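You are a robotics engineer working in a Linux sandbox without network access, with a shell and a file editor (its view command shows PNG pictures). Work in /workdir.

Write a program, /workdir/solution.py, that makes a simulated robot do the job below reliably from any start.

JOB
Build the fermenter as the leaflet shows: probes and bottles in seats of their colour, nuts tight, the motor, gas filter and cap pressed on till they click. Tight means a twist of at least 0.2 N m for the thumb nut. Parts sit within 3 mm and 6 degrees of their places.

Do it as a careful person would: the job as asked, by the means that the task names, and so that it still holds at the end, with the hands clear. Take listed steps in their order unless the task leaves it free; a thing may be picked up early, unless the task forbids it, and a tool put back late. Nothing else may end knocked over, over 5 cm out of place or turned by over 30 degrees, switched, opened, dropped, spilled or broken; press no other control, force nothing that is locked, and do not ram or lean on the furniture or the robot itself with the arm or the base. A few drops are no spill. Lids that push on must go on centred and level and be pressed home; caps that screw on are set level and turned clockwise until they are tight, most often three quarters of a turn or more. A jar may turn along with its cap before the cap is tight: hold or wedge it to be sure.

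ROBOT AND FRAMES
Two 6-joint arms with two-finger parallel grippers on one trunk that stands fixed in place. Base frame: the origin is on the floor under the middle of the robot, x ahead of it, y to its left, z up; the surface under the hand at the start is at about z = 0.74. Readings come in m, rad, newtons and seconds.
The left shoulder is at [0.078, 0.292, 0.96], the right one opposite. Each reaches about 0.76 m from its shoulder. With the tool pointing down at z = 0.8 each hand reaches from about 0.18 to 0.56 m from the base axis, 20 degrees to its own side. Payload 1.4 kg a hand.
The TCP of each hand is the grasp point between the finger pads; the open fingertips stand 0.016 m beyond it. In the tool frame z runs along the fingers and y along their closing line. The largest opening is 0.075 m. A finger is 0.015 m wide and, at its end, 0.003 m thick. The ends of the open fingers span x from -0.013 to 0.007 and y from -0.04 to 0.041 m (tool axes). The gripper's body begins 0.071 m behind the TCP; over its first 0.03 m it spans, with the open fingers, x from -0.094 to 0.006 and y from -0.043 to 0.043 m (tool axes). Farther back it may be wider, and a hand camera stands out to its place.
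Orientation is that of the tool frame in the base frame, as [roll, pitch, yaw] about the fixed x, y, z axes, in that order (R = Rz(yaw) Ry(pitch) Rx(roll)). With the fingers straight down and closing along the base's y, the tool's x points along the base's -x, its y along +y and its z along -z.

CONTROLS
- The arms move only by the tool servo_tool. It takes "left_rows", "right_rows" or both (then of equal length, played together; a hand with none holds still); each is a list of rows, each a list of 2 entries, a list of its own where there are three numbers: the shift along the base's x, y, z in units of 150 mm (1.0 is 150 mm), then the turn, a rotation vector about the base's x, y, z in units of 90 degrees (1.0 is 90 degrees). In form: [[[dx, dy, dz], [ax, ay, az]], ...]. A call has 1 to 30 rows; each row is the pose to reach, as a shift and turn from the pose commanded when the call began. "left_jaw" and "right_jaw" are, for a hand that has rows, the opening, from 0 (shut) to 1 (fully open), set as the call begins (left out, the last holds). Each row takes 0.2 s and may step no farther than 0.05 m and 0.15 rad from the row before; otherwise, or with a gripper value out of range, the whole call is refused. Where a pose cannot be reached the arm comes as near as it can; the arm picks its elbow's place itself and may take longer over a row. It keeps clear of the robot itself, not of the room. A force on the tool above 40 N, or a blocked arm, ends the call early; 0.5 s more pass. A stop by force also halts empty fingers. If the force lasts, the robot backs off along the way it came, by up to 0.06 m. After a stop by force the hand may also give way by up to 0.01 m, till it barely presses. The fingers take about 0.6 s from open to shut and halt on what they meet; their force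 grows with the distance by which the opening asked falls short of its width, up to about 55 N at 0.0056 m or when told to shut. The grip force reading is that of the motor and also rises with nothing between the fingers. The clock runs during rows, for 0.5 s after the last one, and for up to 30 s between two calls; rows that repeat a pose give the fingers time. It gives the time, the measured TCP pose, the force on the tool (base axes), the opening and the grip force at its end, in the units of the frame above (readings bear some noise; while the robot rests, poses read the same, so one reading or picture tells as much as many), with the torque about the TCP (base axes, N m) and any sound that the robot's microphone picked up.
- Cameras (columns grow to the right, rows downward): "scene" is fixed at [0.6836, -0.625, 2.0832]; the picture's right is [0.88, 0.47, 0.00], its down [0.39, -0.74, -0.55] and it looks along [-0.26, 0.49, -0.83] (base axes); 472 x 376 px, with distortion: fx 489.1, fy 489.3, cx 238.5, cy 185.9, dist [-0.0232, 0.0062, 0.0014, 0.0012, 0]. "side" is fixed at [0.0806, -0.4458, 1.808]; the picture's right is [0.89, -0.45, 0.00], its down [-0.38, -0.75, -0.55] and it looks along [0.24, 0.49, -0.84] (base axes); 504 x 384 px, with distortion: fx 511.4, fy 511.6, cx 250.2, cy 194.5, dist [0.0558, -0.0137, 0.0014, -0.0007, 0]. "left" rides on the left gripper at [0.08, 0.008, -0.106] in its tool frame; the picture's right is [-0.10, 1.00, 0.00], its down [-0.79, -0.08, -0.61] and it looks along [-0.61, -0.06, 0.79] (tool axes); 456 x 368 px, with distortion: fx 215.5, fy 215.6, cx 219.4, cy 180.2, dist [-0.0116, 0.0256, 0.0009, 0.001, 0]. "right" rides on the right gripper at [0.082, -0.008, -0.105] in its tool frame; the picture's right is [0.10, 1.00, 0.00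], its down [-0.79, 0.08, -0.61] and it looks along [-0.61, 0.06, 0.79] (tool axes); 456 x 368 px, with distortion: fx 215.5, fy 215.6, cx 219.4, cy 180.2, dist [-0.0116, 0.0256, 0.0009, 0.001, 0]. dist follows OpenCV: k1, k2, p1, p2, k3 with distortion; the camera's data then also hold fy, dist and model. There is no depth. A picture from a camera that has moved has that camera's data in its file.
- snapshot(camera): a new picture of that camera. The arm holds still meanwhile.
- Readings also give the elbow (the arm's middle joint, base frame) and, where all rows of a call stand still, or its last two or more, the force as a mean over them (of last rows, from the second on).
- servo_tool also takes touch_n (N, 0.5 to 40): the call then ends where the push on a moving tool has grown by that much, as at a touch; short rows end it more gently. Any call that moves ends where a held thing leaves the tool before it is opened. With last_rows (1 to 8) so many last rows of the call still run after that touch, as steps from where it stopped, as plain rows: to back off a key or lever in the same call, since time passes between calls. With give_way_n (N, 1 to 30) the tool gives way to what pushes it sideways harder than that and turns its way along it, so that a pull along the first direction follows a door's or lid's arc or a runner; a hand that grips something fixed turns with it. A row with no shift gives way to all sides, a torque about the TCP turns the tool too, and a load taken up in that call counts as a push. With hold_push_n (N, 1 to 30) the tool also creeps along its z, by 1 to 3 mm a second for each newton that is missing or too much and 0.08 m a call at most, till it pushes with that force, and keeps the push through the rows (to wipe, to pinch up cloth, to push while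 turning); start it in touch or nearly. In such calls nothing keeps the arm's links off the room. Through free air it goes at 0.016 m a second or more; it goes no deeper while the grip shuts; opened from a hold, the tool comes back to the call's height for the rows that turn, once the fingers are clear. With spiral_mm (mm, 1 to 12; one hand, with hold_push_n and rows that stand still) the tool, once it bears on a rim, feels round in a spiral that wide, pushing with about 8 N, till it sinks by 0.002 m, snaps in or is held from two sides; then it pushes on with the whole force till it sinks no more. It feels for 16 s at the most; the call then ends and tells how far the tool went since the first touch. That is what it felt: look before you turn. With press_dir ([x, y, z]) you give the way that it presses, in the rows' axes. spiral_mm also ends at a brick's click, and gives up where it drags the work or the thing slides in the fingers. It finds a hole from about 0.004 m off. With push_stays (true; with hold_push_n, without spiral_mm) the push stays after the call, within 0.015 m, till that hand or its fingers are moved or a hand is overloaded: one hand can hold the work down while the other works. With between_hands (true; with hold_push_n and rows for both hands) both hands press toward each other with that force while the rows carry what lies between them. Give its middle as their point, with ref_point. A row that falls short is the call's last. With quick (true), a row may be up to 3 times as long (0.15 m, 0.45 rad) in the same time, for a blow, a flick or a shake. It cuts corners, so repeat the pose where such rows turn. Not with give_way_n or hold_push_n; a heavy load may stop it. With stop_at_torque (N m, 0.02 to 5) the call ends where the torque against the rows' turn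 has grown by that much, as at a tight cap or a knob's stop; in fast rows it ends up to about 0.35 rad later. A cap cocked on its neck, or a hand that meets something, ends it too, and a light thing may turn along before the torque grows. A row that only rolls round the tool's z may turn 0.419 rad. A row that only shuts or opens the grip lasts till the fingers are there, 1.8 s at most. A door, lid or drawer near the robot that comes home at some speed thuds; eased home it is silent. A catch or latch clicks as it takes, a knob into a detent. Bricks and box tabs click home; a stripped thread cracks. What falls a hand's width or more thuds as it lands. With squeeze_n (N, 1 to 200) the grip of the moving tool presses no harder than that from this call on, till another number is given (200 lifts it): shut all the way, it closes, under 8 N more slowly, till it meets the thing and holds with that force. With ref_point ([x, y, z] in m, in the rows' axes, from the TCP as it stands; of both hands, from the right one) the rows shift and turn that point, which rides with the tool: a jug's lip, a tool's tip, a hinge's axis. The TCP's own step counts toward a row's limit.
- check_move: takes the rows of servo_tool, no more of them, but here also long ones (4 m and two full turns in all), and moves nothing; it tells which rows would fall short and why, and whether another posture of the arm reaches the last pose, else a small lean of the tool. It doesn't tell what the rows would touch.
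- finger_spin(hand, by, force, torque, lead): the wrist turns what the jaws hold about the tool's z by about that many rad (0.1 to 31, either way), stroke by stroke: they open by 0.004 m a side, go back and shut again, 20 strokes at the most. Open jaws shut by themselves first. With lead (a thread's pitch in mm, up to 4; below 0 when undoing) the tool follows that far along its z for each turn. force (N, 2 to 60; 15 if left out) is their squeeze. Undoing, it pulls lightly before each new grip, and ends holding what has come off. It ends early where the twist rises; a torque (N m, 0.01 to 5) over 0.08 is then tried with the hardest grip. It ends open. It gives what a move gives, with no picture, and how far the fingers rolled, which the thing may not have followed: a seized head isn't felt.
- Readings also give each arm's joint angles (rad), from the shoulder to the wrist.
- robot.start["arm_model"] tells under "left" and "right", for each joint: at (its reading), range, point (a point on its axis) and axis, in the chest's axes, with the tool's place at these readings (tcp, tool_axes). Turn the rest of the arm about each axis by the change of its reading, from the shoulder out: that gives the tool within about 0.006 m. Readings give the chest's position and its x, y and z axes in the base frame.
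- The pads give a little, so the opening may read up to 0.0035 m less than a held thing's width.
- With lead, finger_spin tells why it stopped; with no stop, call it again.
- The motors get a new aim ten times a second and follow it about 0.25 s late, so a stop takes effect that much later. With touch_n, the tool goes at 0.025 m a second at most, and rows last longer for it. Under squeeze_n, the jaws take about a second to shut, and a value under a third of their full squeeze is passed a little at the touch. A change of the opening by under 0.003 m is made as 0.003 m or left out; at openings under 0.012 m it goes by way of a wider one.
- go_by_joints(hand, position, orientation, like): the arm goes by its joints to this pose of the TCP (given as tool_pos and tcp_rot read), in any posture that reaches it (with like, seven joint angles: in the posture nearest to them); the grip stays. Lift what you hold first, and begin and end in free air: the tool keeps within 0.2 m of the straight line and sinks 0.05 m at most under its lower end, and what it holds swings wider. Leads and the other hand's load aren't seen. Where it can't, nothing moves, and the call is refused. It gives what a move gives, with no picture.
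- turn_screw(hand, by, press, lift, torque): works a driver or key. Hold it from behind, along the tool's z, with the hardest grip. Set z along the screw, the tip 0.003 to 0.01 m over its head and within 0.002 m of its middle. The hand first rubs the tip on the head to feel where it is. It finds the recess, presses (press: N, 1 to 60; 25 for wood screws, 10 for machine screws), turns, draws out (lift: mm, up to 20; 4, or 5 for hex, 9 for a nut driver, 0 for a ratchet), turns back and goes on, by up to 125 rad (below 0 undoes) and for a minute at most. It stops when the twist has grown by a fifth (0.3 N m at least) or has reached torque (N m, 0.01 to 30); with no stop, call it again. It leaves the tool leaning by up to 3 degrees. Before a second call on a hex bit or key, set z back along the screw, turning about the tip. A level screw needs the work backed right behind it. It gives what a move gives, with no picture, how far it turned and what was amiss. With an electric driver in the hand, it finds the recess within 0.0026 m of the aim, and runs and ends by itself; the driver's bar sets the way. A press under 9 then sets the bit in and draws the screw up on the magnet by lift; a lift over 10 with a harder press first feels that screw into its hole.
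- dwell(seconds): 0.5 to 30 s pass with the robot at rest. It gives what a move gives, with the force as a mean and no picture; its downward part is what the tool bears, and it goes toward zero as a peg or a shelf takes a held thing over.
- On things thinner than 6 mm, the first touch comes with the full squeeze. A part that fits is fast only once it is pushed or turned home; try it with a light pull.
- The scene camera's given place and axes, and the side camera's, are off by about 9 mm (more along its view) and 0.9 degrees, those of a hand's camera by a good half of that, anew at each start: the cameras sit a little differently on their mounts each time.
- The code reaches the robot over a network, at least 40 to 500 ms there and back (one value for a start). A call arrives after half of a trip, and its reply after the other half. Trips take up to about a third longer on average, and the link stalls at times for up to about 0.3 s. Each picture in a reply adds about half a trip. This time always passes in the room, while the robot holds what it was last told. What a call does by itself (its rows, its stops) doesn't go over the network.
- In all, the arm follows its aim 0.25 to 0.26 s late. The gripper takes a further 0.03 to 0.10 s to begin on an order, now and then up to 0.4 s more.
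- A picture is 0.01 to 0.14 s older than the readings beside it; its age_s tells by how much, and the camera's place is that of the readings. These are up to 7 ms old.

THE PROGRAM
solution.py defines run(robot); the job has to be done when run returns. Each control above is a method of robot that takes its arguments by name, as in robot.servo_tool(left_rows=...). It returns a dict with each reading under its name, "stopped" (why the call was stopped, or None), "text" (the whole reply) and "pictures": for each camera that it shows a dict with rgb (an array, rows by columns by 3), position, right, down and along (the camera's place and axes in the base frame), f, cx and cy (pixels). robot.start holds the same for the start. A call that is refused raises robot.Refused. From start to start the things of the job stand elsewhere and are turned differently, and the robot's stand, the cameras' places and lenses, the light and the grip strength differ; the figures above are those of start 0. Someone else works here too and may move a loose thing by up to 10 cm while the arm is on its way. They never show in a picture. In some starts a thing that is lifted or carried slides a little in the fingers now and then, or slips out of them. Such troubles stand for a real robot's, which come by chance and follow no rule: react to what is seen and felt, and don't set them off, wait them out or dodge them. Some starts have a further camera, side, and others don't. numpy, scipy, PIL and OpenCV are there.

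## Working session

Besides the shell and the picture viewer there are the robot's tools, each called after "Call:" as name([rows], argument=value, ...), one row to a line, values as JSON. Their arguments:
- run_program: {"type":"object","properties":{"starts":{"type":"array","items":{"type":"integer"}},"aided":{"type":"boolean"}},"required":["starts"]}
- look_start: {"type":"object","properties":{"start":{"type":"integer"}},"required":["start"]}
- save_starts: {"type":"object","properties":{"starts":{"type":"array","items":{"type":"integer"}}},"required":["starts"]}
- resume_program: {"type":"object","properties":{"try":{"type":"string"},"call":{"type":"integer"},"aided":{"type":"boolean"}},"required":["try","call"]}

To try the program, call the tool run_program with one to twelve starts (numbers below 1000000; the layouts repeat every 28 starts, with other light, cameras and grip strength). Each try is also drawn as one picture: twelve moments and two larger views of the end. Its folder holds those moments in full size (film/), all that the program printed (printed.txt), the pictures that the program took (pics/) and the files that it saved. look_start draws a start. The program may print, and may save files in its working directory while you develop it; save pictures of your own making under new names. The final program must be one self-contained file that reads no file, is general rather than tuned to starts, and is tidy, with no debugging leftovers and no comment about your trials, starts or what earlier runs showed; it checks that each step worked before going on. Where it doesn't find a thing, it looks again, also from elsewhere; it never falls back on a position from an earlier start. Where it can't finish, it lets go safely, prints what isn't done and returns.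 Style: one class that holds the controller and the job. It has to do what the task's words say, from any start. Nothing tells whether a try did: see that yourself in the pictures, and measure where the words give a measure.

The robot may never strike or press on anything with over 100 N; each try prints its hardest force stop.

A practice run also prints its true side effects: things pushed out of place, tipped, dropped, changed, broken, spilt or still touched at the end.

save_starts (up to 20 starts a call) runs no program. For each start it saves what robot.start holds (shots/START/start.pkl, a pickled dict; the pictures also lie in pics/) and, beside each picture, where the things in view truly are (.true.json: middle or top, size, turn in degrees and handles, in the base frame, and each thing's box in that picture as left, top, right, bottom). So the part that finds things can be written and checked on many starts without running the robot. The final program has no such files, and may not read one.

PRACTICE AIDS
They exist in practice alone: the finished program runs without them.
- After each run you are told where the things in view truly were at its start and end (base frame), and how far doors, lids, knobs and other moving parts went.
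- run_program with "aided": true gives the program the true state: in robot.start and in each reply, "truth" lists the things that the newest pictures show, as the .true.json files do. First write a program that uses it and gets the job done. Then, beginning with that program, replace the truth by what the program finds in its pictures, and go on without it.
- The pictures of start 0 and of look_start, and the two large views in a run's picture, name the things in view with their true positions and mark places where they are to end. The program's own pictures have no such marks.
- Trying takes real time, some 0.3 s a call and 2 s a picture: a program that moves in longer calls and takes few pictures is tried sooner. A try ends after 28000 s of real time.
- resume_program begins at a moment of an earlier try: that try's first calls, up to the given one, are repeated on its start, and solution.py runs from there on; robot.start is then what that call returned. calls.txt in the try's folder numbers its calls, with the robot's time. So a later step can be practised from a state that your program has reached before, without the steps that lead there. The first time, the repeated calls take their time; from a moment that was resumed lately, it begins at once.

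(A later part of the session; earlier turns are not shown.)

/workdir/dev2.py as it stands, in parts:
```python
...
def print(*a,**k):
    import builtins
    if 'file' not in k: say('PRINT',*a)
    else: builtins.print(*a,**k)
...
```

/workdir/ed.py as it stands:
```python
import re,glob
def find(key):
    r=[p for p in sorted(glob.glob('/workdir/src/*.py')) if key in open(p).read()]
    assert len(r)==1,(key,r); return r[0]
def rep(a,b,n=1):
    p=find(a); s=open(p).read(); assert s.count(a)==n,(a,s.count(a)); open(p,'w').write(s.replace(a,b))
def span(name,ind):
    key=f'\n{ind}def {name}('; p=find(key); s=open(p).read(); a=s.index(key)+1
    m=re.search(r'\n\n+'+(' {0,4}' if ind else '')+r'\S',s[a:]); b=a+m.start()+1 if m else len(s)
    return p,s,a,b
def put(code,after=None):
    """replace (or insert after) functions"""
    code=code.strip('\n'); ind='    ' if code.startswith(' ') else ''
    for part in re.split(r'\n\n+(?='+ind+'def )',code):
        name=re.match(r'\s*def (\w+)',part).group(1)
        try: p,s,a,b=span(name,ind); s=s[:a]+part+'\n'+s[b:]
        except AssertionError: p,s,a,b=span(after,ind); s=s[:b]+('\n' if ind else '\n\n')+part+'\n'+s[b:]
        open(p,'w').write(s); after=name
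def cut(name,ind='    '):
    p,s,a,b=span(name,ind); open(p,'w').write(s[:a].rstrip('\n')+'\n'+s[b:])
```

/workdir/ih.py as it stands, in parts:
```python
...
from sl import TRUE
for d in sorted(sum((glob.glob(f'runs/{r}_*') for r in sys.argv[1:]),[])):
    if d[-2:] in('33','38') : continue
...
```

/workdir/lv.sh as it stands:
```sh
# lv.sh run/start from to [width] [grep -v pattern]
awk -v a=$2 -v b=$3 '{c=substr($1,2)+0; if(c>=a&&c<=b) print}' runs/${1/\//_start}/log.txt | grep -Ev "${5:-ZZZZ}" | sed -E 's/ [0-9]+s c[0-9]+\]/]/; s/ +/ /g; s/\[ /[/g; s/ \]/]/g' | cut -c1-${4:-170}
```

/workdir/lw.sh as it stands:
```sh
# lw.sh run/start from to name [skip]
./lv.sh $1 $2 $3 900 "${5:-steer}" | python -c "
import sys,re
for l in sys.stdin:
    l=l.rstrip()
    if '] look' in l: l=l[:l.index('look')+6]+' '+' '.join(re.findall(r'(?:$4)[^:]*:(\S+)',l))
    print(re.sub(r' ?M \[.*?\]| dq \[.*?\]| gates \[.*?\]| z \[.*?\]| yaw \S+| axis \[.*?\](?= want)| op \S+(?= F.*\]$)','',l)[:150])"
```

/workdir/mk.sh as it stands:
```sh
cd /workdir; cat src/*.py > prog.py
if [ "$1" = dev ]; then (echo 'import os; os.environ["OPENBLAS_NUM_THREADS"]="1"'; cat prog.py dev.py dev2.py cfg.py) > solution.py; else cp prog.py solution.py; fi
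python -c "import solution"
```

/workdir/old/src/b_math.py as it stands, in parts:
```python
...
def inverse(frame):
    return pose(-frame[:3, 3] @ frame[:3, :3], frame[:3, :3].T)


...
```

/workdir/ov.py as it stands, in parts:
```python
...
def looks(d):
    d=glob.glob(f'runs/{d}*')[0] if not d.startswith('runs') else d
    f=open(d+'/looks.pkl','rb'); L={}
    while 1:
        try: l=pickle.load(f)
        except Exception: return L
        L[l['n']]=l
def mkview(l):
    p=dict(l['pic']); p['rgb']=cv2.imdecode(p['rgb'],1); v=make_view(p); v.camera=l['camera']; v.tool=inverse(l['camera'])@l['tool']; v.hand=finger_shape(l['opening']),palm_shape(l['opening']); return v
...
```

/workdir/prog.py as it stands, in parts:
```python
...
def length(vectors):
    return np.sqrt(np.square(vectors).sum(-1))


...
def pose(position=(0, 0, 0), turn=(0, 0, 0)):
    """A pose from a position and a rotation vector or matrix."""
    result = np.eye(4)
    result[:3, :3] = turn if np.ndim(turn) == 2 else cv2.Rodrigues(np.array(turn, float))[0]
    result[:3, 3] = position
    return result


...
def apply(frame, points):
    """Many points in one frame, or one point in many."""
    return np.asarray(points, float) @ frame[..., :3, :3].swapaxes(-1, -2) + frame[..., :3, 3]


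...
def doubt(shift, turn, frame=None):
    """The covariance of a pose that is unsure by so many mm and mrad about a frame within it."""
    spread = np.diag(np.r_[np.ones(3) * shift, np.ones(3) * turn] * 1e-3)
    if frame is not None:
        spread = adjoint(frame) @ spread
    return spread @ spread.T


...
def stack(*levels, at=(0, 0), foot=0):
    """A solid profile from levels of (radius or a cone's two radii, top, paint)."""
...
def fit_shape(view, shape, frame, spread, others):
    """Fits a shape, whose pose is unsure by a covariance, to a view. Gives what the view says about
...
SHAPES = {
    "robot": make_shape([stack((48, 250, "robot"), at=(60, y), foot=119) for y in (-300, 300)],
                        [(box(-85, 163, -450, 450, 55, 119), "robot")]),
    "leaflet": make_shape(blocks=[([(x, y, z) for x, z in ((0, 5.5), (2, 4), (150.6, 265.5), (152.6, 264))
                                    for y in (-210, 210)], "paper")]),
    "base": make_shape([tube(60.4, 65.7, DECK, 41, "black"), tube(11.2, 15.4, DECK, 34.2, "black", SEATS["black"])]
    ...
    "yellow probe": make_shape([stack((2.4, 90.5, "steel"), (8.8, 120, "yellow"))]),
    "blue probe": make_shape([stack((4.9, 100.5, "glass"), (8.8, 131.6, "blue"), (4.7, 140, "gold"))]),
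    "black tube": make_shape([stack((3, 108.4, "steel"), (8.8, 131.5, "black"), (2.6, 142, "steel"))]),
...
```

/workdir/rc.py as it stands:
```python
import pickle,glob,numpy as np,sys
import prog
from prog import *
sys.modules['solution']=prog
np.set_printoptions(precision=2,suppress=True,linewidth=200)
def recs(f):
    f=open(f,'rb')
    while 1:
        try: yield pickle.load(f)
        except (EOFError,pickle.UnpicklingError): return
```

```bash
cd /workdir && python - <<'E'
from ed import *
rep('stack((4.9, 100.5, "glass")','stack((4.9, 100.5, "steel")')
E
./mk.sh; cat > jf.py <<'E'
from rc import *
from ov import mkview
import collections
from multiprocessing import Pool
cv2.setNumThreads(1)
def one(d):
    o=[]; S=[]
    for l in recs(d+'/looks.pkl'):
        f=[f for f in l['fits'] if f['i']==l['held']]
        if not f: k=0; continue
        k+=1
        if k>5: continue
        f=f[0]; sh=SHAPES[f['name']]; v=mkview(l); v.camera=f['c0']; M=f['c0']@inverse(l['camera'])
        sc=[(SHAPES[n],F) for i,(n,F,kn) in enumerate(l['things']) if kn and i!=f['i']]+[(h,M@l['tool']) for h in v.hand]
        dist=length(apply(f['f0'],sh.centre)-v.camera[:3,3]); sp=f['spread']+doubt(dist,dist/sh.reach,pose(sh.centre))*.4
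        a=fit_shape(v,sh,f['f0'],sp,sc); b=fit_shape(v,sh,f['f0'],sp+f['play'],sc); S.append((f['name'],a.support,a.evidence,d[5:].replace('_start','/')+':'+str(l['n'])))
        if b.support>a.support+.035 and length((b.move-a.move)[:3])>.002: o.append(f"{l['n']} {f['name'][:5]} {a.support:.2f}/{a.evidence:.0f}>{b.support:.2f}/{b.evidence:.0f} {length((b.move-a.move)[:3])*1e3:.0f}mm")
    return d[5:].replace('_start','/')+' '+'; '.join(o[:8]),S
R=Pool(2).map(one,[d for d in sorted(sum((glob.glob(f'runs/{r}_*') for r in sys.argv[1:]),[])) if d[-2:] not in('33','38')]); A=collections.defaultdict(list)
for t,S in R:
    print(t)
    for s in S: A[s[0]].append(s[1:])
for n,v in A.items(): print(n,len(v),f'{np.median([x[0] for x in v]):.2f}/{np.median([x[1] for x in v]):.0f}',*[f'{a:.2f}/{b:.0f}@{c}' for a,b,c in sorted(v)[:3]])
E
OPENBLAS_NUM_THREADS=1 python jf.py 022 019
```

```text
019/0 29 cage 0.29/146>0.33/149 4mm; 103 conde 0.48/56>0.56/54 6mm
019/1 
019/11 29 cage 0.42/155>0.52/149 3mm; 103 conde 0.57/53>0.71/55 6mm
019/12 30 cage 0.08/254>0.71/261 18mm; 33 cage 0.31/136>0.43/135 3mm
019/13 33 cage 0.45/130>0.54/129 2mm; 78 stirr 0.43/105>0.46/100 6mm; 81 stirr 0.69/46>0.72/46 5mm; 122 conde 0.54/40>0.62/40 3mm
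019/15 32 cage 0.43/149>0.50/143 2mm
019/16 35 cage 0.42/157>0.53/160 2mm; 56 nut 0.44/38>0.56/43 5mm; 59 nut 0.15/42>0.23/41 4mm
019/3 21 vesse 0.09/108>0.73/104 4mm; 29 cage 0.27/137>0.31/126 4mm; 103 conde 0.50/60>0.59/60 3mm
019/4 24 cage 0.34/149>0.40/131 4mm; 72 stirr 0.66/45>0.72/47 5mm; 101 conde 0.65/63>0.72/65 2mm
019/6 29 cage 0.44/139>0.52/135 2mm; 109 conde 0.46/57>0.59/58 4mm
019/8 43 cage 0.36/143>0.54/132 4mm
019/9 29 cage 0.51/152>0.56/148 2mm; 65 nut 0.30/43>0.34/43 5mm; 66 nut 0.49/43>0.60/43 5mm
022/15 24 cage 0.43/146>0.54/138 3mm; 85 green 0.60/76>0.65/75 6mm; 95 blue  0.52/78>0.62/79 12mm; 97 blue  0.11/82>0.31/75 75mm
022/16 
022/17 40 cage 0.28/140>0.42/133 5mm; 69 nut 0.16/48>0.22/47 8mm; 72 nut 0.15/47>0.20/45 7mm; 73 nut 0.14/48>0.18/45 7mm
022/18 26 vesse 0.08/99>0.68/107 8mm; 33 cage 0.45/141>0.50/140 2mm
022/2 25 vesse 0.10/116>0.28/120 8mm; 26 vesse 0.12/88>0.25/99 22mm; 34 cage 0.40/125>0.47/119 3mm
022/21 33 cage 0.35/174>0.45/179 3mm; 35 cage 0.35/149>0.44/153 5mm; 110 stirr 0.60/92>0.64/91 10mm; 178 acid  0.32/61>0.78/67 5mm
022/27 32 cage 0.41/155>0.59/145 3mm
022/7 32 cage 0.16/96>0.25/90 6mm; 33 cage 0.15/73>0.33/79 6mm; 34 cage 0.12/100>0.35/64 13mm
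022/8 31 cage 0.10/160>0.23/152 6mm; 32 cage 0.11/158>0.18/153 8mm; 33 cage 0.09/161>0.20/138 12mm; 34 cage 0.10/147>0.48/126 9mm; 93 green 0.39/77>0.43/78 6mm; 95 green 0.41/75>0.45/75 13mm; 96 green 0.42/73>0.53/77 11mm
022/9 33 cage 0.51/151>0.57/147 2mm; 81 stirr 0.57/89>0.61/86 5mm; 82 stirr 0.68/76>0.74/77 7mm; 116 conde 0.57/59>0.62/58 4mm; 117 conde 0.55/23>0.73/21 3mm; 119 conde 0.70/12>0.74/12 3mm
vessel 93 0.74/101 0.08/99@022/18:26 0.09/108@019/3:21 0.10/116@022/2:25
cage 93 0.50/155 0.05/115@022/7:31 0.08/254@019/12:30 0.09/161@022/8:33
ring 66 0.67/142 0.29/139@022/18:37 0.37/148@019/9:33 0.39/137@019/4:33
head 60 0.78/265 0.28/242@022/18:48 0.53/249@022/2:44 0.65/267@019/15:42
nut 172 0.67/41 0.00/0@022/18:20 0.00/0@022/18:61 0.00/0@022/27:19
stirrer 61 0.65/72 0.41/49@022/15:75 0.43/105@019/13:78 0.44/105@022/21:109
yellow probe 51 0.58/44 0.40/46@022/18:98 0.44/62@019/0:77 0.45/45@022/18:97
green tube 60 0.63/77 0.29/64@022/8:92 0.39/77@022/8:93 0.41/75@022/8:95
black tube 44 0.66/56 0.50/75@019/1:88 0.52/33@022/15:89 0.52/53@019/6:94
blue probe 48 0.68/69 0.11/82@022/15:97 0.52/78@022/15:95 0.55/68@019/13:106
motor 43 0.60/76 0.38/50@019/12:107 0.48/84@019/1:98 0.49/87@022/27:111
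condenser 40 0.66/58 0.46/57@019/6:109 0.48/56@019/0:103 0.50/60@019/3:103
cap 34 0.52/26 0.40/22@019/3:110 0.42/28@019/11:110 0.43/25@022/18:129
filter 45 0.78/59 0.27/54@019/13:132 0.32/56@019/13:133 0.34/64@022/21:164
acid bottle 24 0.56/78 0.32/61@022/21:178 0.43/84@019/0:124 0.44/85@019/0:125
alkali bottle 16 0.77/60 0.64/102@019/11:140 0.66/54@022/9:150 0.68/55@022/9:151
vial 15 0.65/31 0.52/27@022/18:153 0.52/31@022/27:147 0.52/27@022/18:152
```

```bash
cd /workdir && ./lw.sh 022/33 256 264 nut 'steer|look' | tail -7; ./lw.sh 022/33 460 466 acid 'steer|look' | tail -5;  ./lw.sh 022/33 484 489 cond 'steer|look' | tail -6 | cut -c1-200; ./lw.sh 022/38 165 169 filt 'steer|look|loca'; ./lw.sh 022/38 244 247 filt 'steer|look|loca'; grep -h -A8 "DROP green" runs/022_start38/log.txt | tail -9 | cut -c1-120 | head -2
```

```text
[256 p75] jaws (0,) op 27.5 F [0.8 0.5 1.6] 35.8
[257 p75] slide err [1.6 0.2 0.6] F [0.8 0.1 -0.5]
[258 p76] hold moved [0.6 0.1 1.4][-3.5 38.4 -4.] TRUE [51.3 -393.3 40.] tilt 170 est [50.9 -394. 39.9]
[262 p76] cross r [304.6 -335.6 806.] tilt 63 hd -0 err [-61. 16. 814.3]
[264 p76] cross r [304.6 -335.6 806.] tilt 63 hd -0 err [-61.2 16. 814.]
[264 p76] PRINT nut the arm fell short
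[462 p138] cross l [301. 356.8 831.3] tilt 60 hd -0 err [-349.3 -165. 853.5]
[464 p138] cross l [301. 356.8 831.3] tilt 60 hd -0 err [-345.5 -163.7 854.6]
[464 p138] PRINT acid bottle the arm fell short
[487 p144] slide err [-1.6 -0.1 -0.9] F [-0.1 -0.7 -0.9]
[488 p145] hold moved [-1. 0. -0.1][-0.9 -0.6 0.2] TRUE [99.2 -383.3 182.] tilt 1 est [99.6 -383. 181.7]
[489 p145] REPLY [('stopped', 'stopped in row 13 (right hand): the force on the tool passed its limit at 40 N (the readings are from after the stop); 
[489 p145] PRINT condenser stopped in row 13 (right hand): the force on the tool passed its limit at 40 N (the readings are from after the stop); the 
[489 p145] EXC Traceback (most recent call last):
[489 p145] END mem 416
[165 p50] INSPECTED nut True False
[165 p50] FOUND nut axis [54.2 61.2 57.6] TRUE [12.3 -366.3 12.] tilt 54 est [12.2 -367.5 12.]
[165 p50] ==== DROP filter
[165 p50] take [282.9 -402. 758.5] tilt 25 hd 30 4.973089262558251
[166 p50] cross r [282.9 -402. 807.1] tilt 25 hd 30 err [0.9 0.6 0.1]
[168 p51] REPLY [('the right forearm leant on something, up to 25 N', '')]
[168 p51] slide err [4.7 0.6 19.2] F [-3.1 1.8 5.4]
[169 p51] REPLY [('the right forearm leant on something, up to 25 N', '')]
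[169 p51] dip want 19.2 F [-3.6 0.7 5.8]
[169 p51] PRINT filter the fingers met something
[244 p71] INSPECTED nut True False
[244 p71] FOUND nut axis [0. 0. -100.] TRUE [-89.8 -399.3 9.] tilt 180 est [-89.2 -401.3 9.6]
[244 p71] ==== DROP filter
[244 p71] take [285.3 -400.9 762.1] tilt 31 hd 29 5.189364980933719
[245 p71] cross r [285.3 -400.9 807.3] tilt 31 hd 29 err [-2.7 1.9 3.7]
[247 p72] REPLY [('stopped', 'stopped in row 4 (right hand): the arm was blocked (forearm on something outside); the commanded pose is now the measure
[247 p72] PRINT filter stopped in row 4 (right hand): the arm was blocked (forearm on something outside); the commanded pose is now the measured one
[414 p112 1107s c104] ==== DROP green tube
[414 p112 1107s c104] PRINT green tube no grasp
```

```bash
cd /workdir && wc -l src/*.py && cat src/a_head.py src/b_math.py src/c_paints.py
```

```text
    21 src/a_head.py
   160 src/b_math.py
    29 src/c_paints.py
   407 src/d_vision.py
   231 src/e_parts.py
   168 src/f_state.py
   171 src/g_motion.py
   181 src/h_search.py
   560 src/i_job.py
  1928 total
"""Builds the bench fermenter with two soft, imprecise arms.

Every part is known by its shape. The hand cameras fit these shapes to the edges in their
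pictures; one Kalman filter turns the fits into the places of the parts, the way a part
sits in the fingers, and the errors of the arms and the cameras.
"""
import contextlib
import itertools
from types import SimpleNamespace as Record

import cv2
import numpy as np
from numpy.linalg import inv as inverse
from scipy.spatial import ConvexHull
from scipy.spatial.transform import Rotation

MM = 1e-3
DEG = np.pi / 180
TABLE_Z = 0.74
HANDS = ("left", "right")
UP = np.array([0.0, 0.0, 1.0])


# ---------------------------------------------------------------- poses (4x4, singly or stacked)

def length(vectors):
    return np.sqrt(np.square(vectors).sum(-1))


def unit(vectors):
    return vectors / np.maximum(length(vectors), 1e-12)[..., None]


def wrap(angle):
    return (angle + np.pi) % (2 * np.pi) - np.pi


def polar(radius, degrees):
    return radius * np.cos(degrees * DEG), radius * np.sin(degrees * DEG)


def skew(v):
    return np.array([[0, -v[2], v[1]], [v[2], 0, -v[0]], [-v[1], v[0], 0]], float)


def pose(position=(0, 0, 0), turn=(0, 0, 0)):
    """A pose from a position and a rotation vector or matrix."""
    result = np.eye(4)
    result[:3, :3] = turn if np.ndim(turn) == 2 else cv2.Rodrigues(np.array(turn, float))[0]
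    result[:3, 3] = position
    return result


def hinge(axis, angles, point=(0, 0, 0)):
    """The moves that turn about an axis through a point."""
    across = np.zeros((4, 4))
    across[:3, :3] = skew(axis)
    across[:3, 3] = -skew(axis) @ point
    angles = np.asarray(angles)[..., None, None]
    return np.eye(4) + np.sin(angles) * across + (1 - np.cos(angles)) * (across @ across)


def apply(frame, points):
    """Many points in one frame, or one point in many."""
    return np.asarray(points, float) @ frame[..., :3, :3].swapaxes(-1, -2) + frame[..., :3, 3]


def raised(frame, height):
    return pose(UP * height) @ frame


def is_upright(frame):
    return frame[2, 2] > 0.9


def rotation_vector(frame):
    return Rotation.from_matrix(frame[..., :3, :3]).as_rotvec()


def adjoint(frame):
    """Carries a small move (shift, turn) from a frame's own axes to those it is given in."""
    turn = frame[:3, :3]
    return np.block([[turn, skew(frame[:3, 3]) @ turn], [np.zeros((3, 3)), turn]])


def swing(axis, start, end):
    """The angle about an axis from one direction to another."""
    return np.arctan2(np.cross(start, end) @ axis, (start * end).sum(-1) - (start @ axis) * (end @ axis))


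def frame_of(node):
    """The pose in the base frame of a node, which has a parent node and a local pose."""
    return np.eye(4) if node is None else frame_of(node.parent) @ node.local


def doubt(shift, turn, frame=None):
    """The covariance of a pose that is unsure by so many mm and mrad about a frame within it."""
    spread = np.diag(np.r_[np.ones(3) * shift, np.ones(3) * turn] * 1e-3)
    if frame is not None:
        spread = adjoint(frame) @ spread
    return spread @ spread.T


# ---------------------------------------------------------------- arm geometry

JOINTS = [0, 1, 3, 4, 5, 6]
SHOULDER, ELBOW, WRIST = 1, 2, [3, 4, 5]
STIFFNESS = np.array([80.0, 80.0, 80.0, 10.0, 10.0, 10.0])
FRICTION_LAG = np.array([0.004, 0.0, 0.002, 0.014, 0.015, 0.013])
LAG_PER_LEVER = np.array([0.0, 0.05, 0.048, 0.0, 0.0, 0.0])
DROOP_PER_LEVER = np.array([0.0, 0.005, 0.012, 0.0, 0.0, 0.0])
BACKLASH = np.array([0.0016, 0.0, 0.0, 0.0006, 0.0014, 0.001])
SAG_PER_LEVER = np.array([0.0, -0.028, 0.004, -0.082, -0.138, 0.0])
HAND_MIDDLE = (-0.044, 0.0, -0.12)


def make_chain(model, chest):
    points = np.array(model["point"])[JOINTS] + chest
    axes = unit(np.array(model["axis"])[JOINTS])
    at, (low, high) = np.array(model["at"])[JOINTS], np.array(model["range"])[JOINTS].T
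    tool = pose(np.add(model["tcp"], chest), Rotation.from_matrix(np.transpose(model["tool_axes"])).as_matrix())
    wrist = points[5] + axes[5] * ((points[4] - points[5]) @ axes[5])
    bend = swing(axes[1], points[2] - points[1], points[3] - points[2])
    low[ELBOW] = at[ELBOW] - bend + 0.3
    return Record(points=points, axes=axes, at=at, low=low + 0.01, high=high - 0.01, tool=tool, wrist=wrist, bend=bend)


def link_moves(chain, joints):
    turns = (hinge(chain.axes[k], joints[..., k] - chain.at[k], chain.points[k]) for k in range(6))
    return list(itertools.accumulate(turns, np.matmul))


def forward(chain, joints):
    return link_moves(chain, joints)[-1] @ chain.tool


def joint_rates(chain, joints, point):
    """For each joint, how a turn of it shifts a point of the tool and turns the tool."""
    moves = link_moves(chain, joints)
    spot = apply(moves[-1] @ chain.tool, point)
    axes = np.stack([move[..., :3, :3] @ axis for move, axis in zip(moves, chain.axes)], -2)
    levers = np.stack([spot - apply(move, centre) for move, centre in zip(moves, chain.points)], -2)
    return np.concatenate([np.cross(axes, levers), axes], -1)


def backward(chain, tools):
    """The joint angles for tool poses. Out of reach, the elbow comes out straight."""
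    def solve(tools):
        points, axes = chain.points, chain.axes
        move = tools @ inverse(chain.tool)
        waist = swing(axes[0], chain.wrist - points[0], apply(move, chain.wrist) - points[0])
        move = hinge(axes[0], -waist, points[0]) @ move
        pitch = swing(axes[1], axes[5], move[..., :3, :3] @ axes[5])
        reach = apply(move, chain.wrist) + apply(hinge(axes[1], pitch), points[3] - chain.wrist) - points[1]
        move = hinge(axes[1], -pitch) @ move
        lean = swing(axes[4], axes[5], move[..., :3, :3] @ axes[5])
        roll = swing(axes[5], axes[4], (hinge(axes[4], -lean) @ move)[..., :3, :3] @ axes[4])
        upper, fore = length(points[2] - points[1]), length(points[3] - points[2])
        bend = np.arccos(np.clip((length(reach) ** 2 - upper ** 2 - fore ** 2) / (2 * upper * fore), -1, 1))
        lift = swing(axes[1], points[2] - points[1], reach)
        lift = lift - np.arctan2(fore * np.sin(bend), upper + fore * np.cos(bend))
        bend = bend - chain.bend
        return wrap(chain.at + np.stack([waist, lift, bend, pitch - lift - bend, lean, roll], -1))

    rough = solve(tools)
    return rough + np.clip(rough - solve(forward(chain, rough)), -0.01, 0.01)


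def joint_room(chain, joints):
    return np.minimum(joints - chain.low, chain.high - joints).min(-1)


def even_rows(chain, path, stride):
    """The joint angles, after the first of a path, that step the tool by at most a stride."""
    rows = []
    for start, end in zip(path, path[1:]):
        tools = forward(chain, np.linspace(start, end, 9))
        steps = inverse(tools[:-1]) @ tools[1:]
        longest = max(length(steps[:, :3, 3]).max(), length(rotation_vector(steps)).max() / 3)
        rows.extend(np.linspace(start, end, int(8 * longest / stride) + 2)[1:])
    return np.array(rows)


# ---------------------------------------------------------------- paints

# Colours are (log brightness, red against green, blue against yellow), in pictures scaled so that
# the table shows TABLE_RGB. For each paint: its colour facing up, facing sideways, and the spread.
TABLE_RGB = np.array([0.33, 0.42, 0.53], np.float32)
PAINTS = {
    "unknown": ((-0.7, -0.07, 0.1), (-0.7, -0.07, 0.1), (0.7, 0.15, 0.25)),
    "void": ((-1.0, -0.1, 0.2), (-1.0, -0.1, 0.2), (0.7, 0.15, 0.25)),
    "table": ((-0.8, -0.19, 0.33), (-0.8, -0.19, 0.33), (0.3, 0.05, 0.08)),
    "paper": ((-0.5, -0.06, 0.06), (-0.6, -0.06, 0.06), (0.35, 0.05, 0.09)),
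    "white": ((-0.37, -0.06, 0.06), (-0.64, -0.07, 0.09), (0.28, 0.05, 0.08)),
    "glass": ((-0.25, -0.1, 0.11), (-0.58, -0.12, 0.14), (0.22, 0.05, 0.08)),
    "steel": ((-0.6, -0.08, 0.1), (-0.9, -0.09, 0.13), (0.38, 0.05, 0.09)),
    "black": ((-1.54, -0.07, 0.1), (-1.8, -0.06, 0.08), (0.3, 0.07, 0.11)),
    "robot": ((-1.45, -0.07, 0.1), (-1.7, -0.07, 0.1), (0.35, 0.07, 0.1)),
    "hole": ((-1.6, -0.13, 0.2), (-1.6, -0.13, 0.2), (0.5, 0.12, 0.2)),
    "red": ((-1.0, 0.85, -0.52), (-1.5, 0.81, -0.46), (0.35, 0.22, 0.18)),
    "maroon": ((-1.9, 0.6, -0.35), (-2.0, 0.6, -0.35), (0.5, 0.45, 0.3)),
    "orange": ((-0.82, 0.71, -0.8), (-1.2, 0.65, -0.69), (0.3, 0.14, 0.18)),
    "yellow": ((-0.76, 0.17, -0.92), (-0.97, 0.17, -0.88), (0.3, 0.09, 0.2)),
    "gold": ((-0.95, 0.2, -0.79), (-1.45, 0.12, -0.65), (0.42, 0.11, 0.22)),
    "beige": ((-0.6, 0.02, -0.2), (-0.95, 0.0, -0.15), (0.35, 0.06, 0.11)),
    "green": ((-1.2, -0.75, -0.11), (-1.38, -0.7, -0.12), (0.3, 0.17, 0.13)),
    "blue": ((-1.06, -0.32, 0.89), (-1.35, -0.28, 0.81), (0.3, 0.1, 0.16)),
}
PAINT = {name: number for number, name in enumerate(PAINTS)}
PAINT_TOP, PAINT_SIDE, PAINT_SPREAD = np.array(list(PAINTS.values()), np.float32).transpose(1, 0, 2)
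```

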